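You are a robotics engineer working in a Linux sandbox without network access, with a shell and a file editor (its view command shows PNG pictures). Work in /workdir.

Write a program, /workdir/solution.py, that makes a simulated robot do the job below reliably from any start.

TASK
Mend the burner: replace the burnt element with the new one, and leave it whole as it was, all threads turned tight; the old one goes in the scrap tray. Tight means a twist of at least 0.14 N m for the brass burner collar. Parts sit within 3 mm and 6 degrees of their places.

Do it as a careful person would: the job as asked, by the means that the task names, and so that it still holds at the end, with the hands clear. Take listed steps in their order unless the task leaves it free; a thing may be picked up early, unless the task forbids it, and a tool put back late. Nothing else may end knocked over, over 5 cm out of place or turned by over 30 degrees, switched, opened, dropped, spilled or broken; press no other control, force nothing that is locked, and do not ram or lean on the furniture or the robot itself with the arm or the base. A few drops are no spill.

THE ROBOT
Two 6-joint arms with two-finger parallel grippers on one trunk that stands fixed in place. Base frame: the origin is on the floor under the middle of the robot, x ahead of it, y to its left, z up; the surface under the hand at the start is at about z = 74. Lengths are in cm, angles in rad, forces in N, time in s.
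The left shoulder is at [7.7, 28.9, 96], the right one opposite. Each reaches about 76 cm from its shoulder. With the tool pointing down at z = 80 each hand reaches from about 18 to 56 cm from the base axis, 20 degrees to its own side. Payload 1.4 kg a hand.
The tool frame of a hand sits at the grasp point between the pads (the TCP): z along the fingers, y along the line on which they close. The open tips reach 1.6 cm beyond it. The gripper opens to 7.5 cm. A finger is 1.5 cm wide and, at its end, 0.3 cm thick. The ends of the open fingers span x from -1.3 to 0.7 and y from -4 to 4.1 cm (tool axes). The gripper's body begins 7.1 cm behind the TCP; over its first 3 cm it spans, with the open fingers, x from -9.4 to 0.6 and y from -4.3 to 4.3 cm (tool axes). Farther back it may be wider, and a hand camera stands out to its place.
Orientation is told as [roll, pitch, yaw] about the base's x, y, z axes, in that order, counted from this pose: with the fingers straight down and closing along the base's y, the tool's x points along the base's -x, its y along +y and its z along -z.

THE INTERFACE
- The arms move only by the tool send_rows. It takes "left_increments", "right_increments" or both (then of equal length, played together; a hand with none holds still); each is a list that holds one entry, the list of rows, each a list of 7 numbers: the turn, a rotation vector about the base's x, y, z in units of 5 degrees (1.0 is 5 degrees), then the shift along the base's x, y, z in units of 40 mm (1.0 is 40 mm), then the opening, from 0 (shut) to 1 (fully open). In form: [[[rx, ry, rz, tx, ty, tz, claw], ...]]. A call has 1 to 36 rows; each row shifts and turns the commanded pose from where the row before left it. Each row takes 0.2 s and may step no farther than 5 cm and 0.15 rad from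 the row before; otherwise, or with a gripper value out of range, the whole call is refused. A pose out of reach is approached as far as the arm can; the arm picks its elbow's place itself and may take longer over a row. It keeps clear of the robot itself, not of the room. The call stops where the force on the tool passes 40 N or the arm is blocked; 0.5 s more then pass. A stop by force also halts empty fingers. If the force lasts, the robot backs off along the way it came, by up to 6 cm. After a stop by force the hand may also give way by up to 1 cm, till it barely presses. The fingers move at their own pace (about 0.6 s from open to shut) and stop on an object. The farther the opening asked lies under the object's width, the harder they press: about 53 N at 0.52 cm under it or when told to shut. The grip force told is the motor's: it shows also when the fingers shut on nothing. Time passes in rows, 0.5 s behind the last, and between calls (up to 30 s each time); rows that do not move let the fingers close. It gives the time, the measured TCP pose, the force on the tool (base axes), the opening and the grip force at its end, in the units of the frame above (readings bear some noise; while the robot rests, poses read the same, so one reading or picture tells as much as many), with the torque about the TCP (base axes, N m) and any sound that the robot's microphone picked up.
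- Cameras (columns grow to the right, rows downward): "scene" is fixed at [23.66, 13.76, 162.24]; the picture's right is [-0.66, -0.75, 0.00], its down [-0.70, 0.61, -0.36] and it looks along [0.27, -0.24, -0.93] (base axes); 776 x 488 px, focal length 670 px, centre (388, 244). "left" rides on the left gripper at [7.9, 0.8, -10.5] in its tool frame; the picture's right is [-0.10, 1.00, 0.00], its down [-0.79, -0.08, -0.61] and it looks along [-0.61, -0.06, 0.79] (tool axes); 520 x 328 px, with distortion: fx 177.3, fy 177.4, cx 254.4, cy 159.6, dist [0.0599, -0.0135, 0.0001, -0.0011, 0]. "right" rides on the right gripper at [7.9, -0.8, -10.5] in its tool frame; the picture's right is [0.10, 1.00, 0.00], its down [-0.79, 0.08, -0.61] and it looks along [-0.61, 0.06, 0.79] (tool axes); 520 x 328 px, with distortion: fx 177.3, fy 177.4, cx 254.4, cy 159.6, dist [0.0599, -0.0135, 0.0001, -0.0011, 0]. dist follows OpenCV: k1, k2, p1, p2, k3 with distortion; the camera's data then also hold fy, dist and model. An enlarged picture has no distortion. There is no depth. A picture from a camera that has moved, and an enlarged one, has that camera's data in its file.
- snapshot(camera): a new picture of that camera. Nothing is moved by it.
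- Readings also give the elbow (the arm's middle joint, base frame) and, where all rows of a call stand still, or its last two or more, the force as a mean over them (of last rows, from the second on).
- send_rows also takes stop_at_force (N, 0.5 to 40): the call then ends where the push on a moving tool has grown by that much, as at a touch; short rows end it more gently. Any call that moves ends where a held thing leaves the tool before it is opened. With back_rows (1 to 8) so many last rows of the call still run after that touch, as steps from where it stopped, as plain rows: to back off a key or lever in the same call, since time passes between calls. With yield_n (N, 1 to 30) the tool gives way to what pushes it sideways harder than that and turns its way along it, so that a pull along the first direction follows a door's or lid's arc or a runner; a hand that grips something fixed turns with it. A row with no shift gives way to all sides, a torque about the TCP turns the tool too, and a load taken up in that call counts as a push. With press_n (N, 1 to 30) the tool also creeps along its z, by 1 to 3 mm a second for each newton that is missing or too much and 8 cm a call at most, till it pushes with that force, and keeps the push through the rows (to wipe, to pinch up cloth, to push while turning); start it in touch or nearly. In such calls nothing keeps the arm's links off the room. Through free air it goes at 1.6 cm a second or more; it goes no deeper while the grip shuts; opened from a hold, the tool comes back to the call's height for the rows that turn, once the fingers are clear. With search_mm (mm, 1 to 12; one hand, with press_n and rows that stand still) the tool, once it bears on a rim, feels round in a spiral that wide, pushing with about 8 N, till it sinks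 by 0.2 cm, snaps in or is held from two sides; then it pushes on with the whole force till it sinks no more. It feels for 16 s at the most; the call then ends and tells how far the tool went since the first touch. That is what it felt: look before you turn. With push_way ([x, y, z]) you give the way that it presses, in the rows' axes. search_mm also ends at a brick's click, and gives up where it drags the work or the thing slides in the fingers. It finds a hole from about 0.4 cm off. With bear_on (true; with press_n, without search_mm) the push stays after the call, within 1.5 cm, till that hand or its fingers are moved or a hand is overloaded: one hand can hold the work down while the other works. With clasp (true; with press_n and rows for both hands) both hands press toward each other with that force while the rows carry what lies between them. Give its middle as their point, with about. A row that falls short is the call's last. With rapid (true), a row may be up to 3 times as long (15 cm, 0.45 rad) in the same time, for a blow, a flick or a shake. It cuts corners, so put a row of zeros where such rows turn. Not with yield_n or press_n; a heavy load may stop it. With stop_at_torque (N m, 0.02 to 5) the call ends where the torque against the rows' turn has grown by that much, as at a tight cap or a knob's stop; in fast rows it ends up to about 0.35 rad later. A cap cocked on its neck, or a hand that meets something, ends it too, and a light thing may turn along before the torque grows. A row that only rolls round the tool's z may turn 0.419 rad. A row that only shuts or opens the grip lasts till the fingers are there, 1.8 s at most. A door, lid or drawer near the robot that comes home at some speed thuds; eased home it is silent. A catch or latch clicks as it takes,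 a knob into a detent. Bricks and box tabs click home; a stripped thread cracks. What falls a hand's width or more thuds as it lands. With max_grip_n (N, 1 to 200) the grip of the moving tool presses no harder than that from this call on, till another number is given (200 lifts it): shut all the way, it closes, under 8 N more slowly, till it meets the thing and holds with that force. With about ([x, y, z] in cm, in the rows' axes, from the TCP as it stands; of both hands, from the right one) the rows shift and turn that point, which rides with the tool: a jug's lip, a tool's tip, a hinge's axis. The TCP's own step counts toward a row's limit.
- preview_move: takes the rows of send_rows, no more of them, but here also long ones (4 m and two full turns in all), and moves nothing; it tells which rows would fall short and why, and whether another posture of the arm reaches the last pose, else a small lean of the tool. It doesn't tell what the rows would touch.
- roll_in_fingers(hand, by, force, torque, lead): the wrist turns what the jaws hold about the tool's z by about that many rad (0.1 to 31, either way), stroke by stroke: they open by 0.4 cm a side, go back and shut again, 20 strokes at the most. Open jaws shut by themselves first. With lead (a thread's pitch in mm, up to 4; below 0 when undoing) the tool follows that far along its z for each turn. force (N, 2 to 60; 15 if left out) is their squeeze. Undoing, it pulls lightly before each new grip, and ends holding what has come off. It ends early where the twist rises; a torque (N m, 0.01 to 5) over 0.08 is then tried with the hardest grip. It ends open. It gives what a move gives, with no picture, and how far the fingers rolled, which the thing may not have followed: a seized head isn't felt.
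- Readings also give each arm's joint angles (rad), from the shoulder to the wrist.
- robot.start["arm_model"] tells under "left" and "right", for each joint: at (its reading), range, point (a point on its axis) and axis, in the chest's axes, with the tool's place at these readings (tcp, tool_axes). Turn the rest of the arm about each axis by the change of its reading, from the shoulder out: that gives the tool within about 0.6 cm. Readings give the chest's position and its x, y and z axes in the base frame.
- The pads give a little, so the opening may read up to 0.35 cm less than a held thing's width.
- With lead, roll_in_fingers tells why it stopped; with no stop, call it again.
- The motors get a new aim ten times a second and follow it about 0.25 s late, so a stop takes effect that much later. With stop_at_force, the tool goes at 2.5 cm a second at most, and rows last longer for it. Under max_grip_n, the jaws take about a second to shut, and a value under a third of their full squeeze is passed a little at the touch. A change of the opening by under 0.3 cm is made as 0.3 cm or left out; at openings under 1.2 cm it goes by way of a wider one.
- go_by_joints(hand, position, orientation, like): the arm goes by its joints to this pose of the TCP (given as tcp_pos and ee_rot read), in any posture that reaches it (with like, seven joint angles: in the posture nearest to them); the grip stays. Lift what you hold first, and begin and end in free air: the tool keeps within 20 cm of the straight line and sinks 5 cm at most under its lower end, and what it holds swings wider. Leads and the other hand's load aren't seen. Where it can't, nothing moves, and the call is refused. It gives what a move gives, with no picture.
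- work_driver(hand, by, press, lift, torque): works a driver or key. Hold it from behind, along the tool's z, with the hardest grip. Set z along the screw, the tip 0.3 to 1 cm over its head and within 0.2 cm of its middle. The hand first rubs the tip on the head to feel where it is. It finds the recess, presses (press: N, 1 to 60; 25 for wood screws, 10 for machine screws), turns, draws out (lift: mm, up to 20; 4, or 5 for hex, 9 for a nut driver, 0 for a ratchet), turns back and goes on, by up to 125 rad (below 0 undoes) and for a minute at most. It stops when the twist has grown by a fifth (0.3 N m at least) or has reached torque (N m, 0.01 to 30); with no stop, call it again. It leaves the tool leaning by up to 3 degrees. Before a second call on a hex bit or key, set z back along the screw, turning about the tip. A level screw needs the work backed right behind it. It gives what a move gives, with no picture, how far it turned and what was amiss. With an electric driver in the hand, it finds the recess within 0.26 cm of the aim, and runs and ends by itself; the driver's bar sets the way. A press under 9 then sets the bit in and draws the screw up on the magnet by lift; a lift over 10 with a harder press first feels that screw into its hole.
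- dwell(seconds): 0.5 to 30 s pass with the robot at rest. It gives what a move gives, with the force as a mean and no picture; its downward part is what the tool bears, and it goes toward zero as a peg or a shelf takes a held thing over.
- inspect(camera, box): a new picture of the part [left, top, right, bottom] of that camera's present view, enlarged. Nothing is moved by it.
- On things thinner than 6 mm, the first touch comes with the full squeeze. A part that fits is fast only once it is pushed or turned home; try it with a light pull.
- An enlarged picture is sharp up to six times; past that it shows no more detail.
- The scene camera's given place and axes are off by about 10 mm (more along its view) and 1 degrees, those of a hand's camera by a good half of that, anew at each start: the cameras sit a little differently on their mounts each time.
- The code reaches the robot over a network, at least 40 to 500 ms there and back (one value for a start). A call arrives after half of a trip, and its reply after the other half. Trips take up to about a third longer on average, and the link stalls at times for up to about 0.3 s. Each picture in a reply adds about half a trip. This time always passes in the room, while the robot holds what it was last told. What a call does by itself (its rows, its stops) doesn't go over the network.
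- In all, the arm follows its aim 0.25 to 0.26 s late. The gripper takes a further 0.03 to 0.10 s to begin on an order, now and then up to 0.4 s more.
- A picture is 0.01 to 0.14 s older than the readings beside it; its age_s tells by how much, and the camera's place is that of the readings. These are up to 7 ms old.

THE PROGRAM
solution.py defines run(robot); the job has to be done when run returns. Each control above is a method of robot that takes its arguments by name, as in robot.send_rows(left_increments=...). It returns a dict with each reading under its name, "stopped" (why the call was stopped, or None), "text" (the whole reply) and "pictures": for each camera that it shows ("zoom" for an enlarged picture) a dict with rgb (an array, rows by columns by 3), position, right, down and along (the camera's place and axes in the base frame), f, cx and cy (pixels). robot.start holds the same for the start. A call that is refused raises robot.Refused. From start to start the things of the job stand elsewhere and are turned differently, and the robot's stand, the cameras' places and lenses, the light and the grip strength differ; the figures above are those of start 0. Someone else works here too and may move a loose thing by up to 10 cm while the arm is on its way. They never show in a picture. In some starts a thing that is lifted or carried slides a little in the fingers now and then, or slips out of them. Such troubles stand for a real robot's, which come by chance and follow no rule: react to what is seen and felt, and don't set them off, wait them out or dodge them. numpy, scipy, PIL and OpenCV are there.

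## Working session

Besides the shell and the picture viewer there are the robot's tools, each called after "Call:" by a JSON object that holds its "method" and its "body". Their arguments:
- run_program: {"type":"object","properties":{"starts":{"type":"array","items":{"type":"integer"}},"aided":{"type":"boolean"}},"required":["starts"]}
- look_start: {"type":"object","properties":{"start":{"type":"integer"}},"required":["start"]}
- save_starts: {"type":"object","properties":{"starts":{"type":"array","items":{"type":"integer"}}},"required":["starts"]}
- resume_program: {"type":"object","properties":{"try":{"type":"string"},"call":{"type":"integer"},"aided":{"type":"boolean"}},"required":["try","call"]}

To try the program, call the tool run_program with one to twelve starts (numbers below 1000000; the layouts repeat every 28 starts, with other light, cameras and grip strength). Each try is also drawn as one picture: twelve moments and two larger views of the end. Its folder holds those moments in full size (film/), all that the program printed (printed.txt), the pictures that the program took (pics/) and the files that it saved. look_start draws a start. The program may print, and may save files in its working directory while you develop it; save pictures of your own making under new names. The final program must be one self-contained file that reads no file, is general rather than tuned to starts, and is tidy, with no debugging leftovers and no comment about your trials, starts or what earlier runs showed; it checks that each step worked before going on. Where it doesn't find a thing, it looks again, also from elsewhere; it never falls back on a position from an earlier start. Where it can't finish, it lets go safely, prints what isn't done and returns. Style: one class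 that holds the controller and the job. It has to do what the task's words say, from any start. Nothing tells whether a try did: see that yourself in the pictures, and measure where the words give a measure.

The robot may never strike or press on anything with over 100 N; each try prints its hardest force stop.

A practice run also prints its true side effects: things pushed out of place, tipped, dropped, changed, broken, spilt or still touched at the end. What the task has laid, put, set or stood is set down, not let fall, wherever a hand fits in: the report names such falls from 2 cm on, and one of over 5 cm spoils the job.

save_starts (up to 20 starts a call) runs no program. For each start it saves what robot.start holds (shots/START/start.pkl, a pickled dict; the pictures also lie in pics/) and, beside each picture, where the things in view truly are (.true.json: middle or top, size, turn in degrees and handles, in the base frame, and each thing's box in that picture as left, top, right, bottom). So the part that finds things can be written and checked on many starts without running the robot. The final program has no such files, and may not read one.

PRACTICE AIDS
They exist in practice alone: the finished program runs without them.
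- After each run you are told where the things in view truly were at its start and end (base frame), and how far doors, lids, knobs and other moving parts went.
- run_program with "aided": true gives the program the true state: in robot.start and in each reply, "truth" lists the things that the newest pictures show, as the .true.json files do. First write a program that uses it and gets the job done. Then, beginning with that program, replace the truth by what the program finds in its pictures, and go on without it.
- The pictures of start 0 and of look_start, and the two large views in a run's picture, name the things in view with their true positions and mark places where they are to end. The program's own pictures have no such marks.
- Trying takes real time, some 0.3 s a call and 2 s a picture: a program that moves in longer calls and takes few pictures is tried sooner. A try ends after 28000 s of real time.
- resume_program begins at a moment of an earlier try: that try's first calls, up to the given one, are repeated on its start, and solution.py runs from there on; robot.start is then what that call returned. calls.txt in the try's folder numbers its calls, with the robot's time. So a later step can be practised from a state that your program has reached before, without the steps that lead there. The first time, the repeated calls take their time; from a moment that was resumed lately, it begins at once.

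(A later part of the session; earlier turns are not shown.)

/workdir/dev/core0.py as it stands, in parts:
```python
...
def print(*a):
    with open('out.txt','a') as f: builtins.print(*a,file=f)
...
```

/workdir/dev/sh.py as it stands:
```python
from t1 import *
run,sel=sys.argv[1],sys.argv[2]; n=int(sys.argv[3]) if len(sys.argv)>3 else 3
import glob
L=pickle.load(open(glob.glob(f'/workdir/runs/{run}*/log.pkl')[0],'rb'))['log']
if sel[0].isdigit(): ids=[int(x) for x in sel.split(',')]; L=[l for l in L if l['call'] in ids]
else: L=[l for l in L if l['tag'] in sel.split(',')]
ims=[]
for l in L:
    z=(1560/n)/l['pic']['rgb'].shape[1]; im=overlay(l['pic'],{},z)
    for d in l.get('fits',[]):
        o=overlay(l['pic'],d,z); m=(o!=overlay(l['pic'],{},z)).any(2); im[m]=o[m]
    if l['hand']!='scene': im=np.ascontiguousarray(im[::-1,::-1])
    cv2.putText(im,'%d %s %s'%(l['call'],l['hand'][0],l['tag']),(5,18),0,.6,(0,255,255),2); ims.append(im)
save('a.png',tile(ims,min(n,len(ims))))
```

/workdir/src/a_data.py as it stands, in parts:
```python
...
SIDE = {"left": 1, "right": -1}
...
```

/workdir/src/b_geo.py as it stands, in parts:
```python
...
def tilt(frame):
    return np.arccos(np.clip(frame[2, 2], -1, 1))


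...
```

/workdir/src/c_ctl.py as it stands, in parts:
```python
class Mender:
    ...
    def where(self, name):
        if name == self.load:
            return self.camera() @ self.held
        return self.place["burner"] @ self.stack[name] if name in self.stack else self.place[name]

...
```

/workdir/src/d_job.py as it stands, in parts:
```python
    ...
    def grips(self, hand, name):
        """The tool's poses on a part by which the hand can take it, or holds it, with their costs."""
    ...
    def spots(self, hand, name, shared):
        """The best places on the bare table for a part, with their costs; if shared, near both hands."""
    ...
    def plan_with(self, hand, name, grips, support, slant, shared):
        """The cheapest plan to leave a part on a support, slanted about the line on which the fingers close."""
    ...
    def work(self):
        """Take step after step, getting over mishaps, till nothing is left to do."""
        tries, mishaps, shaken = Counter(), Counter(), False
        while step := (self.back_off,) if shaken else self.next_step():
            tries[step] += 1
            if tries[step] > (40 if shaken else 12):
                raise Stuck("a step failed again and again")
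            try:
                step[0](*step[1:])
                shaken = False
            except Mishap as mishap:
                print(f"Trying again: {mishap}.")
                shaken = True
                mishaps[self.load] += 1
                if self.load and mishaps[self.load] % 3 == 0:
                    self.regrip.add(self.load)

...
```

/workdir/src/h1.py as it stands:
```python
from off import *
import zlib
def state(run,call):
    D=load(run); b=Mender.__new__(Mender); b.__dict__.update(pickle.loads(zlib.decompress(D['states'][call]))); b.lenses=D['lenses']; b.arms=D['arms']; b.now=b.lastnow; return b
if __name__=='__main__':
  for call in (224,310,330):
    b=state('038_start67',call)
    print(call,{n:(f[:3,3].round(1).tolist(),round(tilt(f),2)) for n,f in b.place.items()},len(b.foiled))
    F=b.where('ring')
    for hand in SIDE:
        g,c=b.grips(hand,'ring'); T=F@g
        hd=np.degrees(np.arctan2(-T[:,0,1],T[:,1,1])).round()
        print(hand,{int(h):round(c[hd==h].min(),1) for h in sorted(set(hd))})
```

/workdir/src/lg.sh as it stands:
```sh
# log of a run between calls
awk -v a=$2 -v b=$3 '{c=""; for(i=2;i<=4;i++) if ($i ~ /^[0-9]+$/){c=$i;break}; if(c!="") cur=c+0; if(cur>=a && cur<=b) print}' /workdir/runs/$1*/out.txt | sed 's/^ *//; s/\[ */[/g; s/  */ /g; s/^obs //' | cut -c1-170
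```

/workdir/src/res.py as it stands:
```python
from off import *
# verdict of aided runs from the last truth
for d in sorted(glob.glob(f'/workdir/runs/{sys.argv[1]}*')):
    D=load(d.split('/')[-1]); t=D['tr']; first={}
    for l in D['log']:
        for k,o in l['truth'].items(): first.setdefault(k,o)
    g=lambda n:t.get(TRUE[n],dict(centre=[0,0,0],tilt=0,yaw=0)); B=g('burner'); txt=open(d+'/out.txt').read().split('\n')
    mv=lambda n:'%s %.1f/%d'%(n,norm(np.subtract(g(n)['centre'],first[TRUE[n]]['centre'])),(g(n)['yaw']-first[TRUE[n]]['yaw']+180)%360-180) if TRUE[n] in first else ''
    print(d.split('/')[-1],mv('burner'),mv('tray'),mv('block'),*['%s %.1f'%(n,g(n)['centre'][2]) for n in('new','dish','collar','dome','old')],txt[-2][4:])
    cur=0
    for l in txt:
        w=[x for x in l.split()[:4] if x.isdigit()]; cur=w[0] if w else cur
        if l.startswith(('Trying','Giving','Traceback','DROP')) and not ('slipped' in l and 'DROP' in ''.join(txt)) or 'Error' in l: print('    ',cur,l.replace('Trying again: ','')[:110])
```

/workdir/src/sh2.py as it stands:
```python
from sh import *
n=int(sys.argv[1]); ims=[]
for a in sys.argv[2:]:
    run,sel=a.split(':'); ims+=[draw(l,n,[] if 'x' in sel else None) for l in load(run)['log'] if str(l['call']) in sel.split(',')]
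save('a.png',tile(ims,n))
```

Call:
{"method": "run_program", "body": {"starts": [73,74,75,76,77,78,79,80], "aided": true}}

```text
start 73: the program ran to its end; ended at 824 s after 493 calls; force stops 0; side effects: none; picture: runs/040_start73/film.png
truly, at the start (base frame, cm): incense burner middle [53.6, -20.0, 77.1], turned -149.0 degrees; new element middle [34.4, -40.2, 75.2], turned 25.0 degrees; pierced copper dome middle [53.6, -20.0, 86.5], turned -149.0 degrees; brass burner collar middle [53.6, -20.0, 81.7], turned -149.0 degrees; scrap tray top [47.3, 8.0, 74.4], turned -90.0 degrees; spares block middle [47.3, -36.5, 74.8], turned -90.0 degrees; scrap tray middle [47.3, 8.0, 75.1], turned -90.0 degrees; pink mailer right inner wall middle [43.1, 35.1, 74.1], turned to 0.0 degrees (shut 90.0, open 0.0); kohl pencil box middle [55.3, 27.5, 74.8], turned -93.0 degrees
truly, at the end (base frame, cm): incense burner middle [53.6, -20.1, 77.1], turned -149.0 degrees; new element middle [53.6, -20.1, 80.4], turned 32.0 degrees; pierced copper dome middle [53.6, -20.1, 86.5], turned -108.0 degrees; brass burner collar middle [53.6, -20.1, 81.7], turned 112.0 degrees; burnt element middle [48.2, 8.8, 75.6], turned -44.0 degrees; scrap tray top [47.3, 8.0, 74.4], turned -90.0 degrees; pink mailer right front ear middle [34.4, 43.0, 74.1], turned to -0.0 degrees (shut 90.0, open 0.0); pink mailer right inner wall middle [43.1, 35.1, 74.1], turned to 0.0 degrees (shut 90.0, open 0.0); pink mailer right wall top middle [43.1, 38.5, 74.1], turned to 0.0 degrees (shut 90.0, open 0.0); pink mailer right outer wall middle [43.1, 42.0, 74.1], turned to -0.0 degrees (shut 90.0, open 0.0); spares block middle [47.3, -36.5, 74.8], turned -90.0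 degrees; pink mailer front wall middle [34.3, 55.0, 74.1], turned to 0.0 degrees (shut 90.0, open 0.0); pink mailer right back ear middle [51.7, 43.0, 74.1], turned to 0.0 degrees (shut 90.0, open 0.0); kohl pencil box middle [55.3, 27.5, 74.8], turned -93.0 degrees; pink mailer middle [43.1, 55.0, 74.1], turned -90.0 degrees; pink mailer back wall middle [51.9, 55.0, 74.1], turned to -0.0 degrees (shut 90.0, open 0.0)
truly, parts that move: pink mailer right inner wall turns from 90 (shut) to 0 (open) degrees: 0 at the start, 0 to 0 on the way, 0 at the end; pink mailer right front ear turns from 90 (shut) to 0 (open) degrees: -0 at the start, -0 to -0 on the way, -0 at the end; pink mailer right wall top turns from 90 (shut) to 0 (open) degrees: 0 at the start, 0 to 0 on the way, 0 at the end; pink mailer right outer wall turns from 90 (shut) to 0 (open) degrees: -0 at the start, -0 to -0 on the way, -0 at the end; pink mailer front wall turns from 90 (shut) to 0 (open) degrees: 0 at the start, 0 to 0 on the way, 0 at the end; pink mailer right back ear turns from 90 (shut) to 0 (open) degrees: 0 at the start, 0 to 0 on the way, 0 at the end; pink mailer back wall turns from 90 (shut) to 0 (open) degrees: -0 at the start, -0 to -0 on the way, -0 at the end

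start 74: the program ran to its end; ended at 1094 s after 544 calls; force stops 0; side effects: none; picture: runs/040_start74/film.png
truly, at the start (base frame, cm): incense burner middle [49.8, 7.8, 77.1], turned -84.0 degrees; new element middle [33.3, 4.6, 75.2], turned -74.0 degrees; pierced copper dome middle [49.8, 7.8, 86.5], turned -84.0 degrees; brass burner collar middle [49.8, 7.8, 81.7], turned -84.0 degrees; scrap tray top [47.3, 23.0, 74.4], turned -90.0 degrees; scrap tray middle [47.3, 23.0, 75.1], turned -90.0 degrees; spares block middle [47.3, -21.5, 74.8], turned -90.0 degrees; pink mailer right inner wall middle [43.1, 50.1, 74.1], turned to 0.0 degrees (shut 90.0, open 0.0); kohl pencil box middle [55.3, 42.5, 74.8], turned -93.0 degrees
truly, at the end (base frame, cm): incense burner middle [49.7, 7.8, 77.1], turned -84.0 degrees; new element middle [49.8, 7.8, 80.4], turned -83.0 degrees; pierced copper dome middle [49.8, 7.8, 86.5], turned -55.0 degrees; brass burner collar middle [49.7, 7.8, 81.7], turned -44.0 degrees; burnt element middle [48.0, 22.9, 75.6], turned -60.0 degrees; scrap tray top [47.3, 23.0, 74.4], turned -90.0 degrees; red stone bangle middle [35.3, -48.7, 74.6], turned 90.0 degrees; spares block middle [47.3, -21.5, 74.8], turned -90.0 degrees; gold stone bangle middle [44.0, -48.7, 74.8], turned 90.0 degrees; scrap tray middle [47.3, 23.0, 75.1], turned -90.0 degrees; pink mailer right inner wall middle [43.1, 50.1, 74.1], turned to 0.0 degrees (shut 90.0, open 0.0); pink mailer right wall top middle [43.1, 53.5, 74.1], turned to 0.0 degrees (shut 90.0, open 0.0); pink mailer right front ear middle [34.4, 58.0, 74.1], turned to -0.0 degrees (shut 90.0, open 0.0); red stone bangle middle [35.3, -57.5, 74.6], turned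 90.0 degrees; kohl pencil box middle [55.3, 42.5, 74.8], turned -93.0 degrees; white stone bangle middle [52.7, -48.7, 74.6], turned 90.0 degrees
truly, parts that move: pink mailer right inner wall turns from 90 (shut) to 0 (open) degrees: 0 at the start, 0 to 0 on the way, 0 at the end; pink mailer right wall top turns from 90 (shut) to 0 (open) degrees: 0 at the start, 0 to 0 on the way, 0 at the end; pink mailer right front ear turns from 90 (shut) to 0 (open) degrees: -0 at the start, -0 to -0 on the way, -0 at the end; pink mailer right outer wall turns from 90 (shut) to 0 (open) degrees: -0 at the start, -0 to -0 on the way, -0 at the end; pink mailer right back ear turns from 90 (shut) to 0 (open) degrees: 0 at the start, 0 to 0 on the way, 0 at the end

start 75: the program ran to its end; ended at 637 s after 325 calls; force stops 0; side effects: ib burnt was dropped, not set down; picture: runs/040_start75/film.png
truly, at the start (base frame, cm): incense burner middle [41.7, -20.4, 77.1], turned -109.0 degrees; new element middle [29.0, -46.5, 75.2], turned 115.0 degrees; pierced copper dome middle [41.7, -20.4, 86.5], turned -109.0 degrees; brass burner collar middle [41.7, -20.4, 81.7], turned -109.0 degrees; scrap tray top [37.3, 8.0, 74.4], turned -90.0 degrees; spares block middle [37.3, -36.5, 74.8], turned -90.0 degrees; scrap tray middle [37.3, 8.0, 75.1], turned -90.0 degrees; leaflet middle [62.3, -18.5, 87.3], turned -85.0 degrees; gold stone bangle middle [34.0, -63.7, 74.8], turned 90.0 degrees; kohl pencil box middle [45.3, 27.5, 74.8], turned -93.0 degrees; red stone bangle middle [25.3, -63.7, 74.6], turned 90.0 degrees; white stone bangle middle [42.7, -63.7, 74.6], turned 90.0 degrees; velvet roll middle [51.4, -63.7, 78.6], turned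 90.0 degrees; pink mailer right inner wall middle [33.1, 35.1, 74.1], turned to 0.0 degrees (shut 90.0, open 0.0)
truly, at the end (base frame, cm): incense burner middle [41.7, -20.4, 77.1], turned -109.0 degrees; new element middle [29.0, -46.5, 75.2], turned 115.0 degrees; clay guard ring middle [39.3, -28.0, 75.9], turned 33.0 degrees; steel incense dish middle [43.6, -30.4, 74.7], turned 96.0 degrees; pierced copper dome middle [41.3, -6.5, 76.9], turned -88.0 degrees; brass burner collar middle [32.5, -10.2, 76.5], turned 177.0 degrees; burnt element middle [50.3, -13.3, 75.2], turned -65.0 degrees; scrap tray top [37.3, 8.0, 74.4], turned -90.0 degrees; spares block middle [37.3, -36.5, 74.8], turned -90.0 degrees; pink mailer right inner wall middle [33.1, 35.1, 74.1], turned to 0.0 degrees (shut 90.0, open 0.0); pink mailer right wall top middle [33.1, 38.5, 74.1], turned to 0.0 degrees (shut 90.0, open 0.0); pink mailer right outer wall middle [33.1, 42.0, 74.1], turned to -0.0 degrees (shut 90.0, open 0.0); pink mailer right front ear middle [24.4, 43.0, 74.1], turned to -0.0 degrees (shut 90.0, open 0.0); pink mailer right back ear middle [41.8, 43.0, 74.1], turned to 0.0 degrees (shut 90.0, open 0.0); kohl pencil box middle [45.3, 27.5, 74.8], turned -93.0 degrees; nose pin box middle [52.5, 30.0, 74.9], turned -86.0 degrees
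truly, parts that move: pink mailer right inner wall turns from 90 (shut) to 0 (open) degrees: 0 at the start, 0 to 0 on the way, 0 at the end; pink mailer right wall top turns from 90 (shut) to 0 (open) degrees: 0 at the start, 0 to 0 on the way, 0 at the end; pink mailer right outer wall turns from 90 (shut) to 0 (open) degrees: -0 at the start, -0 to -0 on the way, -0 at the end; pink mailer right front ear turns from 90 (shut) to 0 (open) degrees: -0 at the start, -0 to -0 on the way, -0 at the end; pink mailer right back ear turns from 90 (shut) to 0 (open) degrees: 0 at the start, 0 to 0 on the way, 0 at the end; pink mailer right lid wing turns from 90 (shut) to 0 (open) degrees: 0 at the start, 0 to 0 on the way, 0 at the end; pink mailer back wall turns from 90 (shut) to 0 (open) degrees: -0 at the start, -0 to -0 on the way, -0 at the end

start 76: the program ran to its end; ended at 1147 s after 484 calls; force stops 0; side effects: ib dome on the floor; picture: runs/040_start76/film.png
truly, at the start (base frame, cm): incense burner middle [37.1, 10.4, 77.1], turned -66.0 degrees; new element middle [57.1, 17.9, 75.2], turned 33.0 degrees; pierced copper dome middle [37.1, 10.4, 86.5], turned -66.0 degrees; brass burner collar middle [37.1, 10.4, 81.7], turned -66.0 degrees; scrap tray top [44.3, 27.9, 74.4], turned -176.0 degrees; scrap tray middle [44.3, 27.9, 75.1], turned -176.0 degrees; leaflet middle [61.6, 43.2, 87.3], turned -47.0 degrees; spares block middle [55.7, 4.1, 74.8], turned -45.0 degrees; kohl pencil box middle [16.1, 55.0, 74.8], turned -48.0 degrees; nose pin box middle [19.4, 61.9, 74.9], turned -41.0 degrees
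truly, at the end (base frame, cm): incense burner middle [37.1, 10.4, 77.1], turned -66.0 degrees; new element middle [57.1, 17.9, 75.2], turned 33.0 degrees; steel incense dish middle [37.1, 10.4, 82.4], turned -66.0 degrees; pierced copper dome middle [27.4, -14.8, 2.9], turned -72.0 degrees; brass burner collar middle [37.1, 10.4, 81.7], turned -66.0 degrees; scrap tray top [44.3, 27.9, 74.4], turned -176.0 degrees; scrap tray middle [44.3, 27.9, 75.1], turned -176.0 degrees; leaflet middle [62.4, 45.8, 87.3], turned -55.0 degrees; kohl pencil box middle [16.1, 55.0, 74.8], turned -48.0 degrees; nose pin box middle [19.4, 61.9, 74.9], turned -41.0 degrees

start 77: the program ran to its end; ended at 1201 s after 566 calls; force stops 0; side effects: ib dome on the floor; ib burnt was dropped, not set down; picture: runs/040_start77/film.png
truly, at the start (base frame, cm): incense burner middle [45.4, -8.3, 77.1], turned -10.0 degrees; new element middle [60.2, -4.2, 75.2], turned 75.0 degrees; pierced copper dome middle [45.4, -8.3, 86.5], turned -10.0 degrees; brass burner collar middle [45.4, -8.3, 81.7], turned -10.0 degrees; scrap tray top [34.9, 10.8, 74.4], turned -45.0 degrees; scrap tray middle [34.9, 10.8, 75.1], turned -45.0 degrees; kohl pencil box middle [26.7, 30.3, 74.8], turned -48.0 degrees; pink mailer right inner wall middle [12.7, 27.0, 74.1], turned to 0.0 degrees (shut 90.0, open 0.0); nose pin box middle [30.1, 37.1, 74.9], turned -41.0 degrees; spares block middle [66.3, -20.6, 74.8], turned -45.0 degrees
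truly, at the end (base frame, cm): incense burner middle [45.4, -8.3, 77.1], turned -10.0 degrees; new element middle [45.4, -8.3, 80.4], turned -10.0 degrees; clay guard ring middle [34.8, -8.6, 76.3], turned -154.0 degrees; steel incense dish middle [23.9, 3.0, 74.7], turned -152.0 degrees; brass burner collar middle [46.1, -20.5, 76.5], turned -120.0 degrees; burnt element middle [36.3, 9.6, 75.5], turned 12.0 degrees; scrap tray top [34.9, 10.8, 74.4], turned -45.0 degrees; nose pin box middle [30.1, 37.1, 74.9], turned -41.0 degrees; kohl pencil box middle [26.7, 30.3, 74.8], turned -48.0 degrees; pink mailer right lid wing middle [18.8, 45.6, 74.1], turned to 0.0 degrees (shut 90.0, open 0.0); pink mailer right back ear middle [13.3, 38.7, 74.1], turned to 0.0 degrees (shut 90.0, open 0.0); pink mailer right inner wall middle [12.7, 27.0, 74.1], turned to 0.0 degrees (shut 90.0, open 0.0); scrap tray middle [34.9, 10.8, 75.1], turned -45.0 degrees; glass bangle pack middle [53.7, 52.3, 78.2], turned -25.0 degrees; pink mailer lid middle [11.0, 53.4, 74.1], turned to -0.0 degrees (shut 90.0, open 0.0); glass bangle pack middle [60.1, 47.4, 79.5], turned -75.0 degrees
truly, parts that move: pink mailer right inner wall turns from 90 (shut) to 0 (open) degrees: 0 at the start, 0 to 0 on the way, 0 at the end; pink mailer right lid wing turns from 90 (shut) to 0 (open) degrees: 0 at the start, 0 to 0 on the way, 0 at the end; pink mailer lid turns from 90 (shut) to 0 (open) degrees: -0 at the start, -0 to -0 on the way, -0 at the end; pink mailer tuck flap turns from 90 (shut) to 0 (open) degrees: -0 at the start, -0 to -0 on the way, -0 at the end; pink mailer right back ear turns from 90 (shut) to 0 (open) degrees: 0 at the start, 0 to 0 on the way, 0 at the end; pink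 mailer right wall top turns from 90 (shut) to 0 (open) degrees: 0 at the start, 0 to 0 on the way, 0 at the end; pink mailer right outer wall turns from 90 (shut) to 0 (open) degrees: -0 at the start, -0 to -0 on the way, -0 at the end

start 78: the program ran to its end; ended at 967 s after 479 calls; force stops 0; side effects: none; picture: runs/040_start78/film.png
truly, at the start (base frame, cm): incense burner middle [47.3, -13.1, 77.1], turned -88.0 degrees; new element middle [42.9, -24.0, 75.2], turned -78.0 degrees; pierced copper dome middle [47.3, -13.1, 86.5], turned -88.0 degrees; brass burner collar middle [47.3, -13.1, 81.7], turned -88.0 degrees; scrap tray top [47.3, 8.0, 74.4], turned -90.0 degrees; scrap tray middle [47.3, 8.0, 75.1], turned -90.0 degrees; spares block middle [47.3, -36.5, 74.8], turned -90.0 degrees; pink mailer right inner wall middle [43.1, 35.1, 74.1], turned to 0.0 degrees (shut 90.0, open 0.0); kohl pencil box middle [55.3, 27.5, 74.8], turned -93.0 degrees; pink mailer right wall top middle [43.1, 38.5, 74.1], turned to 0.0 degrees (shut 90.0, open 0.0)
truly, at the end (base frame, cm): incense burner middle [47.3, -13.2, 77.1], turned -89.0 degrees; new element middle [47.3, -13.1, 80.4], turned -88.0 degrees; pierced copper dome middle [47.4, -13.1, 86.5], turned -90.0 degrees; brass burner collar middle [47.3, -13.2, 81.7], turned -40.0 degrees; burnt element middle [48.0, 8.3, 75.6], turned -90.0 degrees; scrap tray top [47.3, 8.0, 74.4], turned -90.0 degrees; pink mailer right front ear middle [34.4, 43.0, 74.1], turned to -0.0 degrees (shut 90.0, open 0.0); pink mailer right inner wall middle [43.1, 35.1, 74.1], turned to 0.0 degrees (shut 90.0, open 0.0); spares block middle [47.3, -36.5, 74.8], turned -90.0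 degrees; pink mailer right wall top middle [43.1, 38.5, 74.1], turned to 0.0 degrees (shut 90.0, open 0.0); pink mailer right outer wall middle [43.1, 42.0, 74.1], turned to -0.0 degrees (shut 90.0, open 0.0); pink mailer front wall middle [34.3, 55.0, 74.1], turned to 0.0 degrees (shut 90.0, open 0.0); pink mailer right back ear middle [51.8, 43.0, 74.1], turned to 0.0 degrees (shut 90.0, open 0.0); pink mailer middle [43.1, 55.0, 74.1], turned -90.0 degrees; kohl pencil box middle [55.3, 27.5, 74.8], turned -93.0 degrees; pink mailer back wall middle [51.9, 55.0, 74.1], turned to -0.0 degrees (shut 90.0, open 0.0)
truly, parts that move: pink mailer right inner wall turns from 90 (shut) to 0 (open) degrees: 0 at the start, 0 to 0 on the way, 0 at the end; pink mailer right wall top turns from 90 (shut) to 0 (open) degrees: 0 at the start, 0 to 0 on the way, 0 at the end; pink mailer right front ear turns from 90 (shut) to 0 (open) degrees: -0 at the start, -0 to -0 on the way, -0 at the end; pink mailer right outer wall turns from 90 (shut) to 0 (open) degrees: -0 at the start, -0 to -0 on the way, -0 at the end; pink mailer front wall turns from 90 (shut) to 0 (open) degrees: 0 at the start, 0 to 0 on the way, 0 at the end; pink mailer right back ear turns from 90 (shut) to 0 (open) degrees: 0 at the start, 0 to 0 on the way, 0 at the end; pink mailer back wall turns from 90 (shut) to 0 (open) degrees: -0 at the start, -0 to -0 on the way, -0 at the end; pink mailer right lid wing turns from 90 (shut) to 0 (open) degrees: 0 at the start, 0 to 0 on the way, 0 at the end

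start 79: the program ran to its end; ended at 448 s after 236 calls; force stops 0; side effects: none; picture: runs/040_start79/film.png
truly, at the start (base frame, cm): incense burner middle [39.2, -15.5, 77.1], turned -31.0 degrees; new element middle [37.1, -27.5, 75.2], turned 69.0 degrees; pierced copper dome middle [39.2, -15.5, 86.5], turned -31.0 degrees; brass burner collar middle [39.2, -15.5, 81.7], turned -31.0 degrees; scrap tray top [42.3, 8.0, 74.4], turned -90.0 degrees; scrap tray middle [42.3, 8.0, 75.1], turned -90.0 degrees; spares block middle [42.3, -36.5, 74.8], turned -90.0 degrees; leaflet middle [63.4, -13.8, 87.3], turned -104.0 degrees; kohl pencil box middle [50.3, 27.5, 74.8], turned -93.0 degrees; pink mailer right inner wall middle [38.1, 35.1, 74.1], turned to 0.0 degrees (shut 90.0, open 0.0); pink mailer right wall top middle [38.1, 38.5, 74.1], turned to 0.0 degrees (shut 90.0, open 0.0)
truly, at the end (base frame, cm): incense burner middle [39.2, -15.5, 77.1], turned -30.0 degrees; new element middle [35.7, -25.7, 75.2], turned -117.0 degrees; clay guard ring middle [28.6, 6.1, 74.9], turned 2.0 degrees; steel incense dish middle [28.6, 6.1, 76.2], turned 3.0 degrees; pierced copper dome middle [25.1, -1.8, 76.9], turned -43.0 degrees; brass burner collar middle [35.6, -0.8, 76.9], turned 79.0 degrees; burnt element middle [42.7, 8.5, 75.6], turned -1.0 degrees; scrap tray top [42.4, 8.1, 74.4], turned -90.0 degrees; pink mailer right inner wall middle [38.1, 35.1, 74.1], turned to 0.0 degrees (shut 90.0, open 0.0); pink mailer right wall top middle [38.1, 38.5, 74.1], turned to 0.0 degrees (shut 90.0, open 0.0); spares block middle [42.3, -36.5, 74.8], turned -90.0 degrees; pink mailer right front ear middle [29.4, 43.0,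 74.1], turned to -0.0 degrees (shut 90.0, open 0.0); pink mailer right outer wall middle [38.1, 42.0, 74.1], turned to -0.0 degrees (shut 90.0, open 0.0); pink mailer right back ear middle [46.8, 43.0, 74.1], turned to 0.0 degrees (shut 90.0, open 0.0); kohl pencil box middle [50.3, 27.5, 74.8], turned -93.0 degrees; pink mailer front wall middle [29.3, 55.0, 74.1], turned to 0.0 degrees (shut 90.0, open 0.0)
truly, parts that move: pink mailer right inner wall turns from 90 (shut) to 0 (open) degrees: 0 at the start, 0 to 0 on the way, 0 at the end; pink mailer right wall top turns from 90 (shut) to 0 (open) degrees: 0 at the start, 0 to 0 on the way, 0 at the end; pink mailer right front ear turns from 90 (shut) to 0 (open) degrees: -0 at the start, -0 to -0 on the way, -0 at the end; pink mailer right outer wall turns from 90 (shut) to 0 (open) degrees: -0 at the start, -0 to -0 on the way, -0 at the end; pink mailer right back ear turns from 90 (shut) to 0 (open) degrees: 0 at the start, 0 to 0 on the way, 0 at the end; pink mailer front wall turns from 90 (shut) to 0 (open) degrees: 0 at the start, 0 to 0 on the way, 0 at the end; pink mailer right lid wing turns from 90 (shut) to 0 (open) degrees: 0 at the start, 0 to 0 on the way, 0 at the end

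start 80: the program ran to its end; ended at 2226 s after 1017 calls; force stops 0; side effects: none; picture: runs/040_start80/film.png
truly, at the start (base frame, cm): incense burner middle [33.1, -15.2, 77.1], turned -90.0 degrees; new element middle [45.9, -40.2, 75.2], turned 99.0 degrees; pierced copper dome middle [33.1, -15.2, 86.5], turned -90.0 degrees; brass burner collar middle [33.1, -15.2, 81.7], turned -90.0 degrees; scrap tray top [34.6, -0.4, 74.4], turned 103.0 degrees; scrap tray middle [34.6, -0.4, 75.1], turned 103.0 degrees; spares block middle [37.3, -31.5, 74.8], turned -90.0 degrees; leaflet middle [57.5, -2.1, 87.3], turned -77.0 degrees; red stone bangle middle [25.3, -58.7, 74.6], turned 90.0 degrees; gold stone bangle middle [34.0, -58.7, 74.8], turned 90.0 degrees; white stone bangle middle [42.7, -58.7, 74.6], turned 90.0 degrees; kohl pencil box middle [45.3, 32.5, 74.8], turned -93.0 degrees; velvet roll middle [51.4, -58.7, 78.6], turned 90.0 degrees
truly, at the end (base frame, cm): incense burner middle [32.9, -15.4, 77.1], turned -88.0 degrees; new element middle [70.2, -27.9, 75.8], turned 170.0 degrees; clay guard ring middle [31.1, -27.8, 75.5], turned 99.0 degrees; steel incense dish middle [31.9, -32.1, 74.7], turned 101.0 degrees; pierced copper dome middle [44.8, -19.1, 76.9], turned -89.0 degrees; brass burner collar middle [25.7, 7.8, 76.5], turned -148.0 degrees; burnt element middle [35.3, -0.2, 75.6], turned -93.0 degrees; scrap tray top [34.6, -0.4, 74.4], turned 103.0 degrees; spares block middle [37.3, -31.5, 74.8], turned -90.0 degrees; pink mailer right inner wall middle [33.1, 40.1, 74.1], turned to 0.0 degrees (shut 90.0, open 0.0); pink mailer right wall top middle [33.1, 43.5, 74.1], turned to 0.0 degrees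 (shut 90.0, open 0.0); kohl pencil box middle [45.3, 32.5, 74.8], turned -93.0 degrees; pink mailer right outer wall middle [33.1, 47.0, 74.1], turned to -0.0 degrees (shut 90.0, open 0.0); pink mailer right front ear middle [24.4, 48.0, 74.1], turned to -0.0 degrees (shut 90.0, open 0.0); pink mailer right back ear middle [41.7, 48.0, 74.1], turned to 0.0 degrees (shut 90.0, open 0.0); nose pin box middle [52.5, 35.0, 74.9], turned -86.0 degrees
truly, parts that move: pink mailer right inner wall turns from 90 (shut) to 0 (open) degrees: 0 at the start, 0 to 0 on the way, 0 at the end; pink mailer right wall top turns from 90 (shut) to 0 (open) degrees: 0 at the start, 0 to 0 on the way, 0 at the end; pink mailer right outer wall turns from 90 (shut) to 0 (open) degrees: -0 at the start, -0 to -0 on the way, -0 at the end; pink mailer right front ear turns from 90 (shut) to 0 (open) degrees: -0 at the start, -0 to -0 on the way, -0 at the end; pink mailer right back ear turns from 90 (shut) to 0 (open) degrees: 0 at the start, 0 to 0 on the way, 0 at the end; pink mailer right lid wing turns from 90 (shut) to 0 (open) degrees: 0 at the start, 0 to 0 on the way, 0 at the end; pink mailer back wall turns from 90 (shut) to 0 (open) degrees: -0 at the start, -0 to -0 on the way, -0 at the end; pink mailer tuck flap turns from 90 (shut) to 0 (open) degrees: -0 at the start, -0 to -0 on the way, -0 at the end
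```

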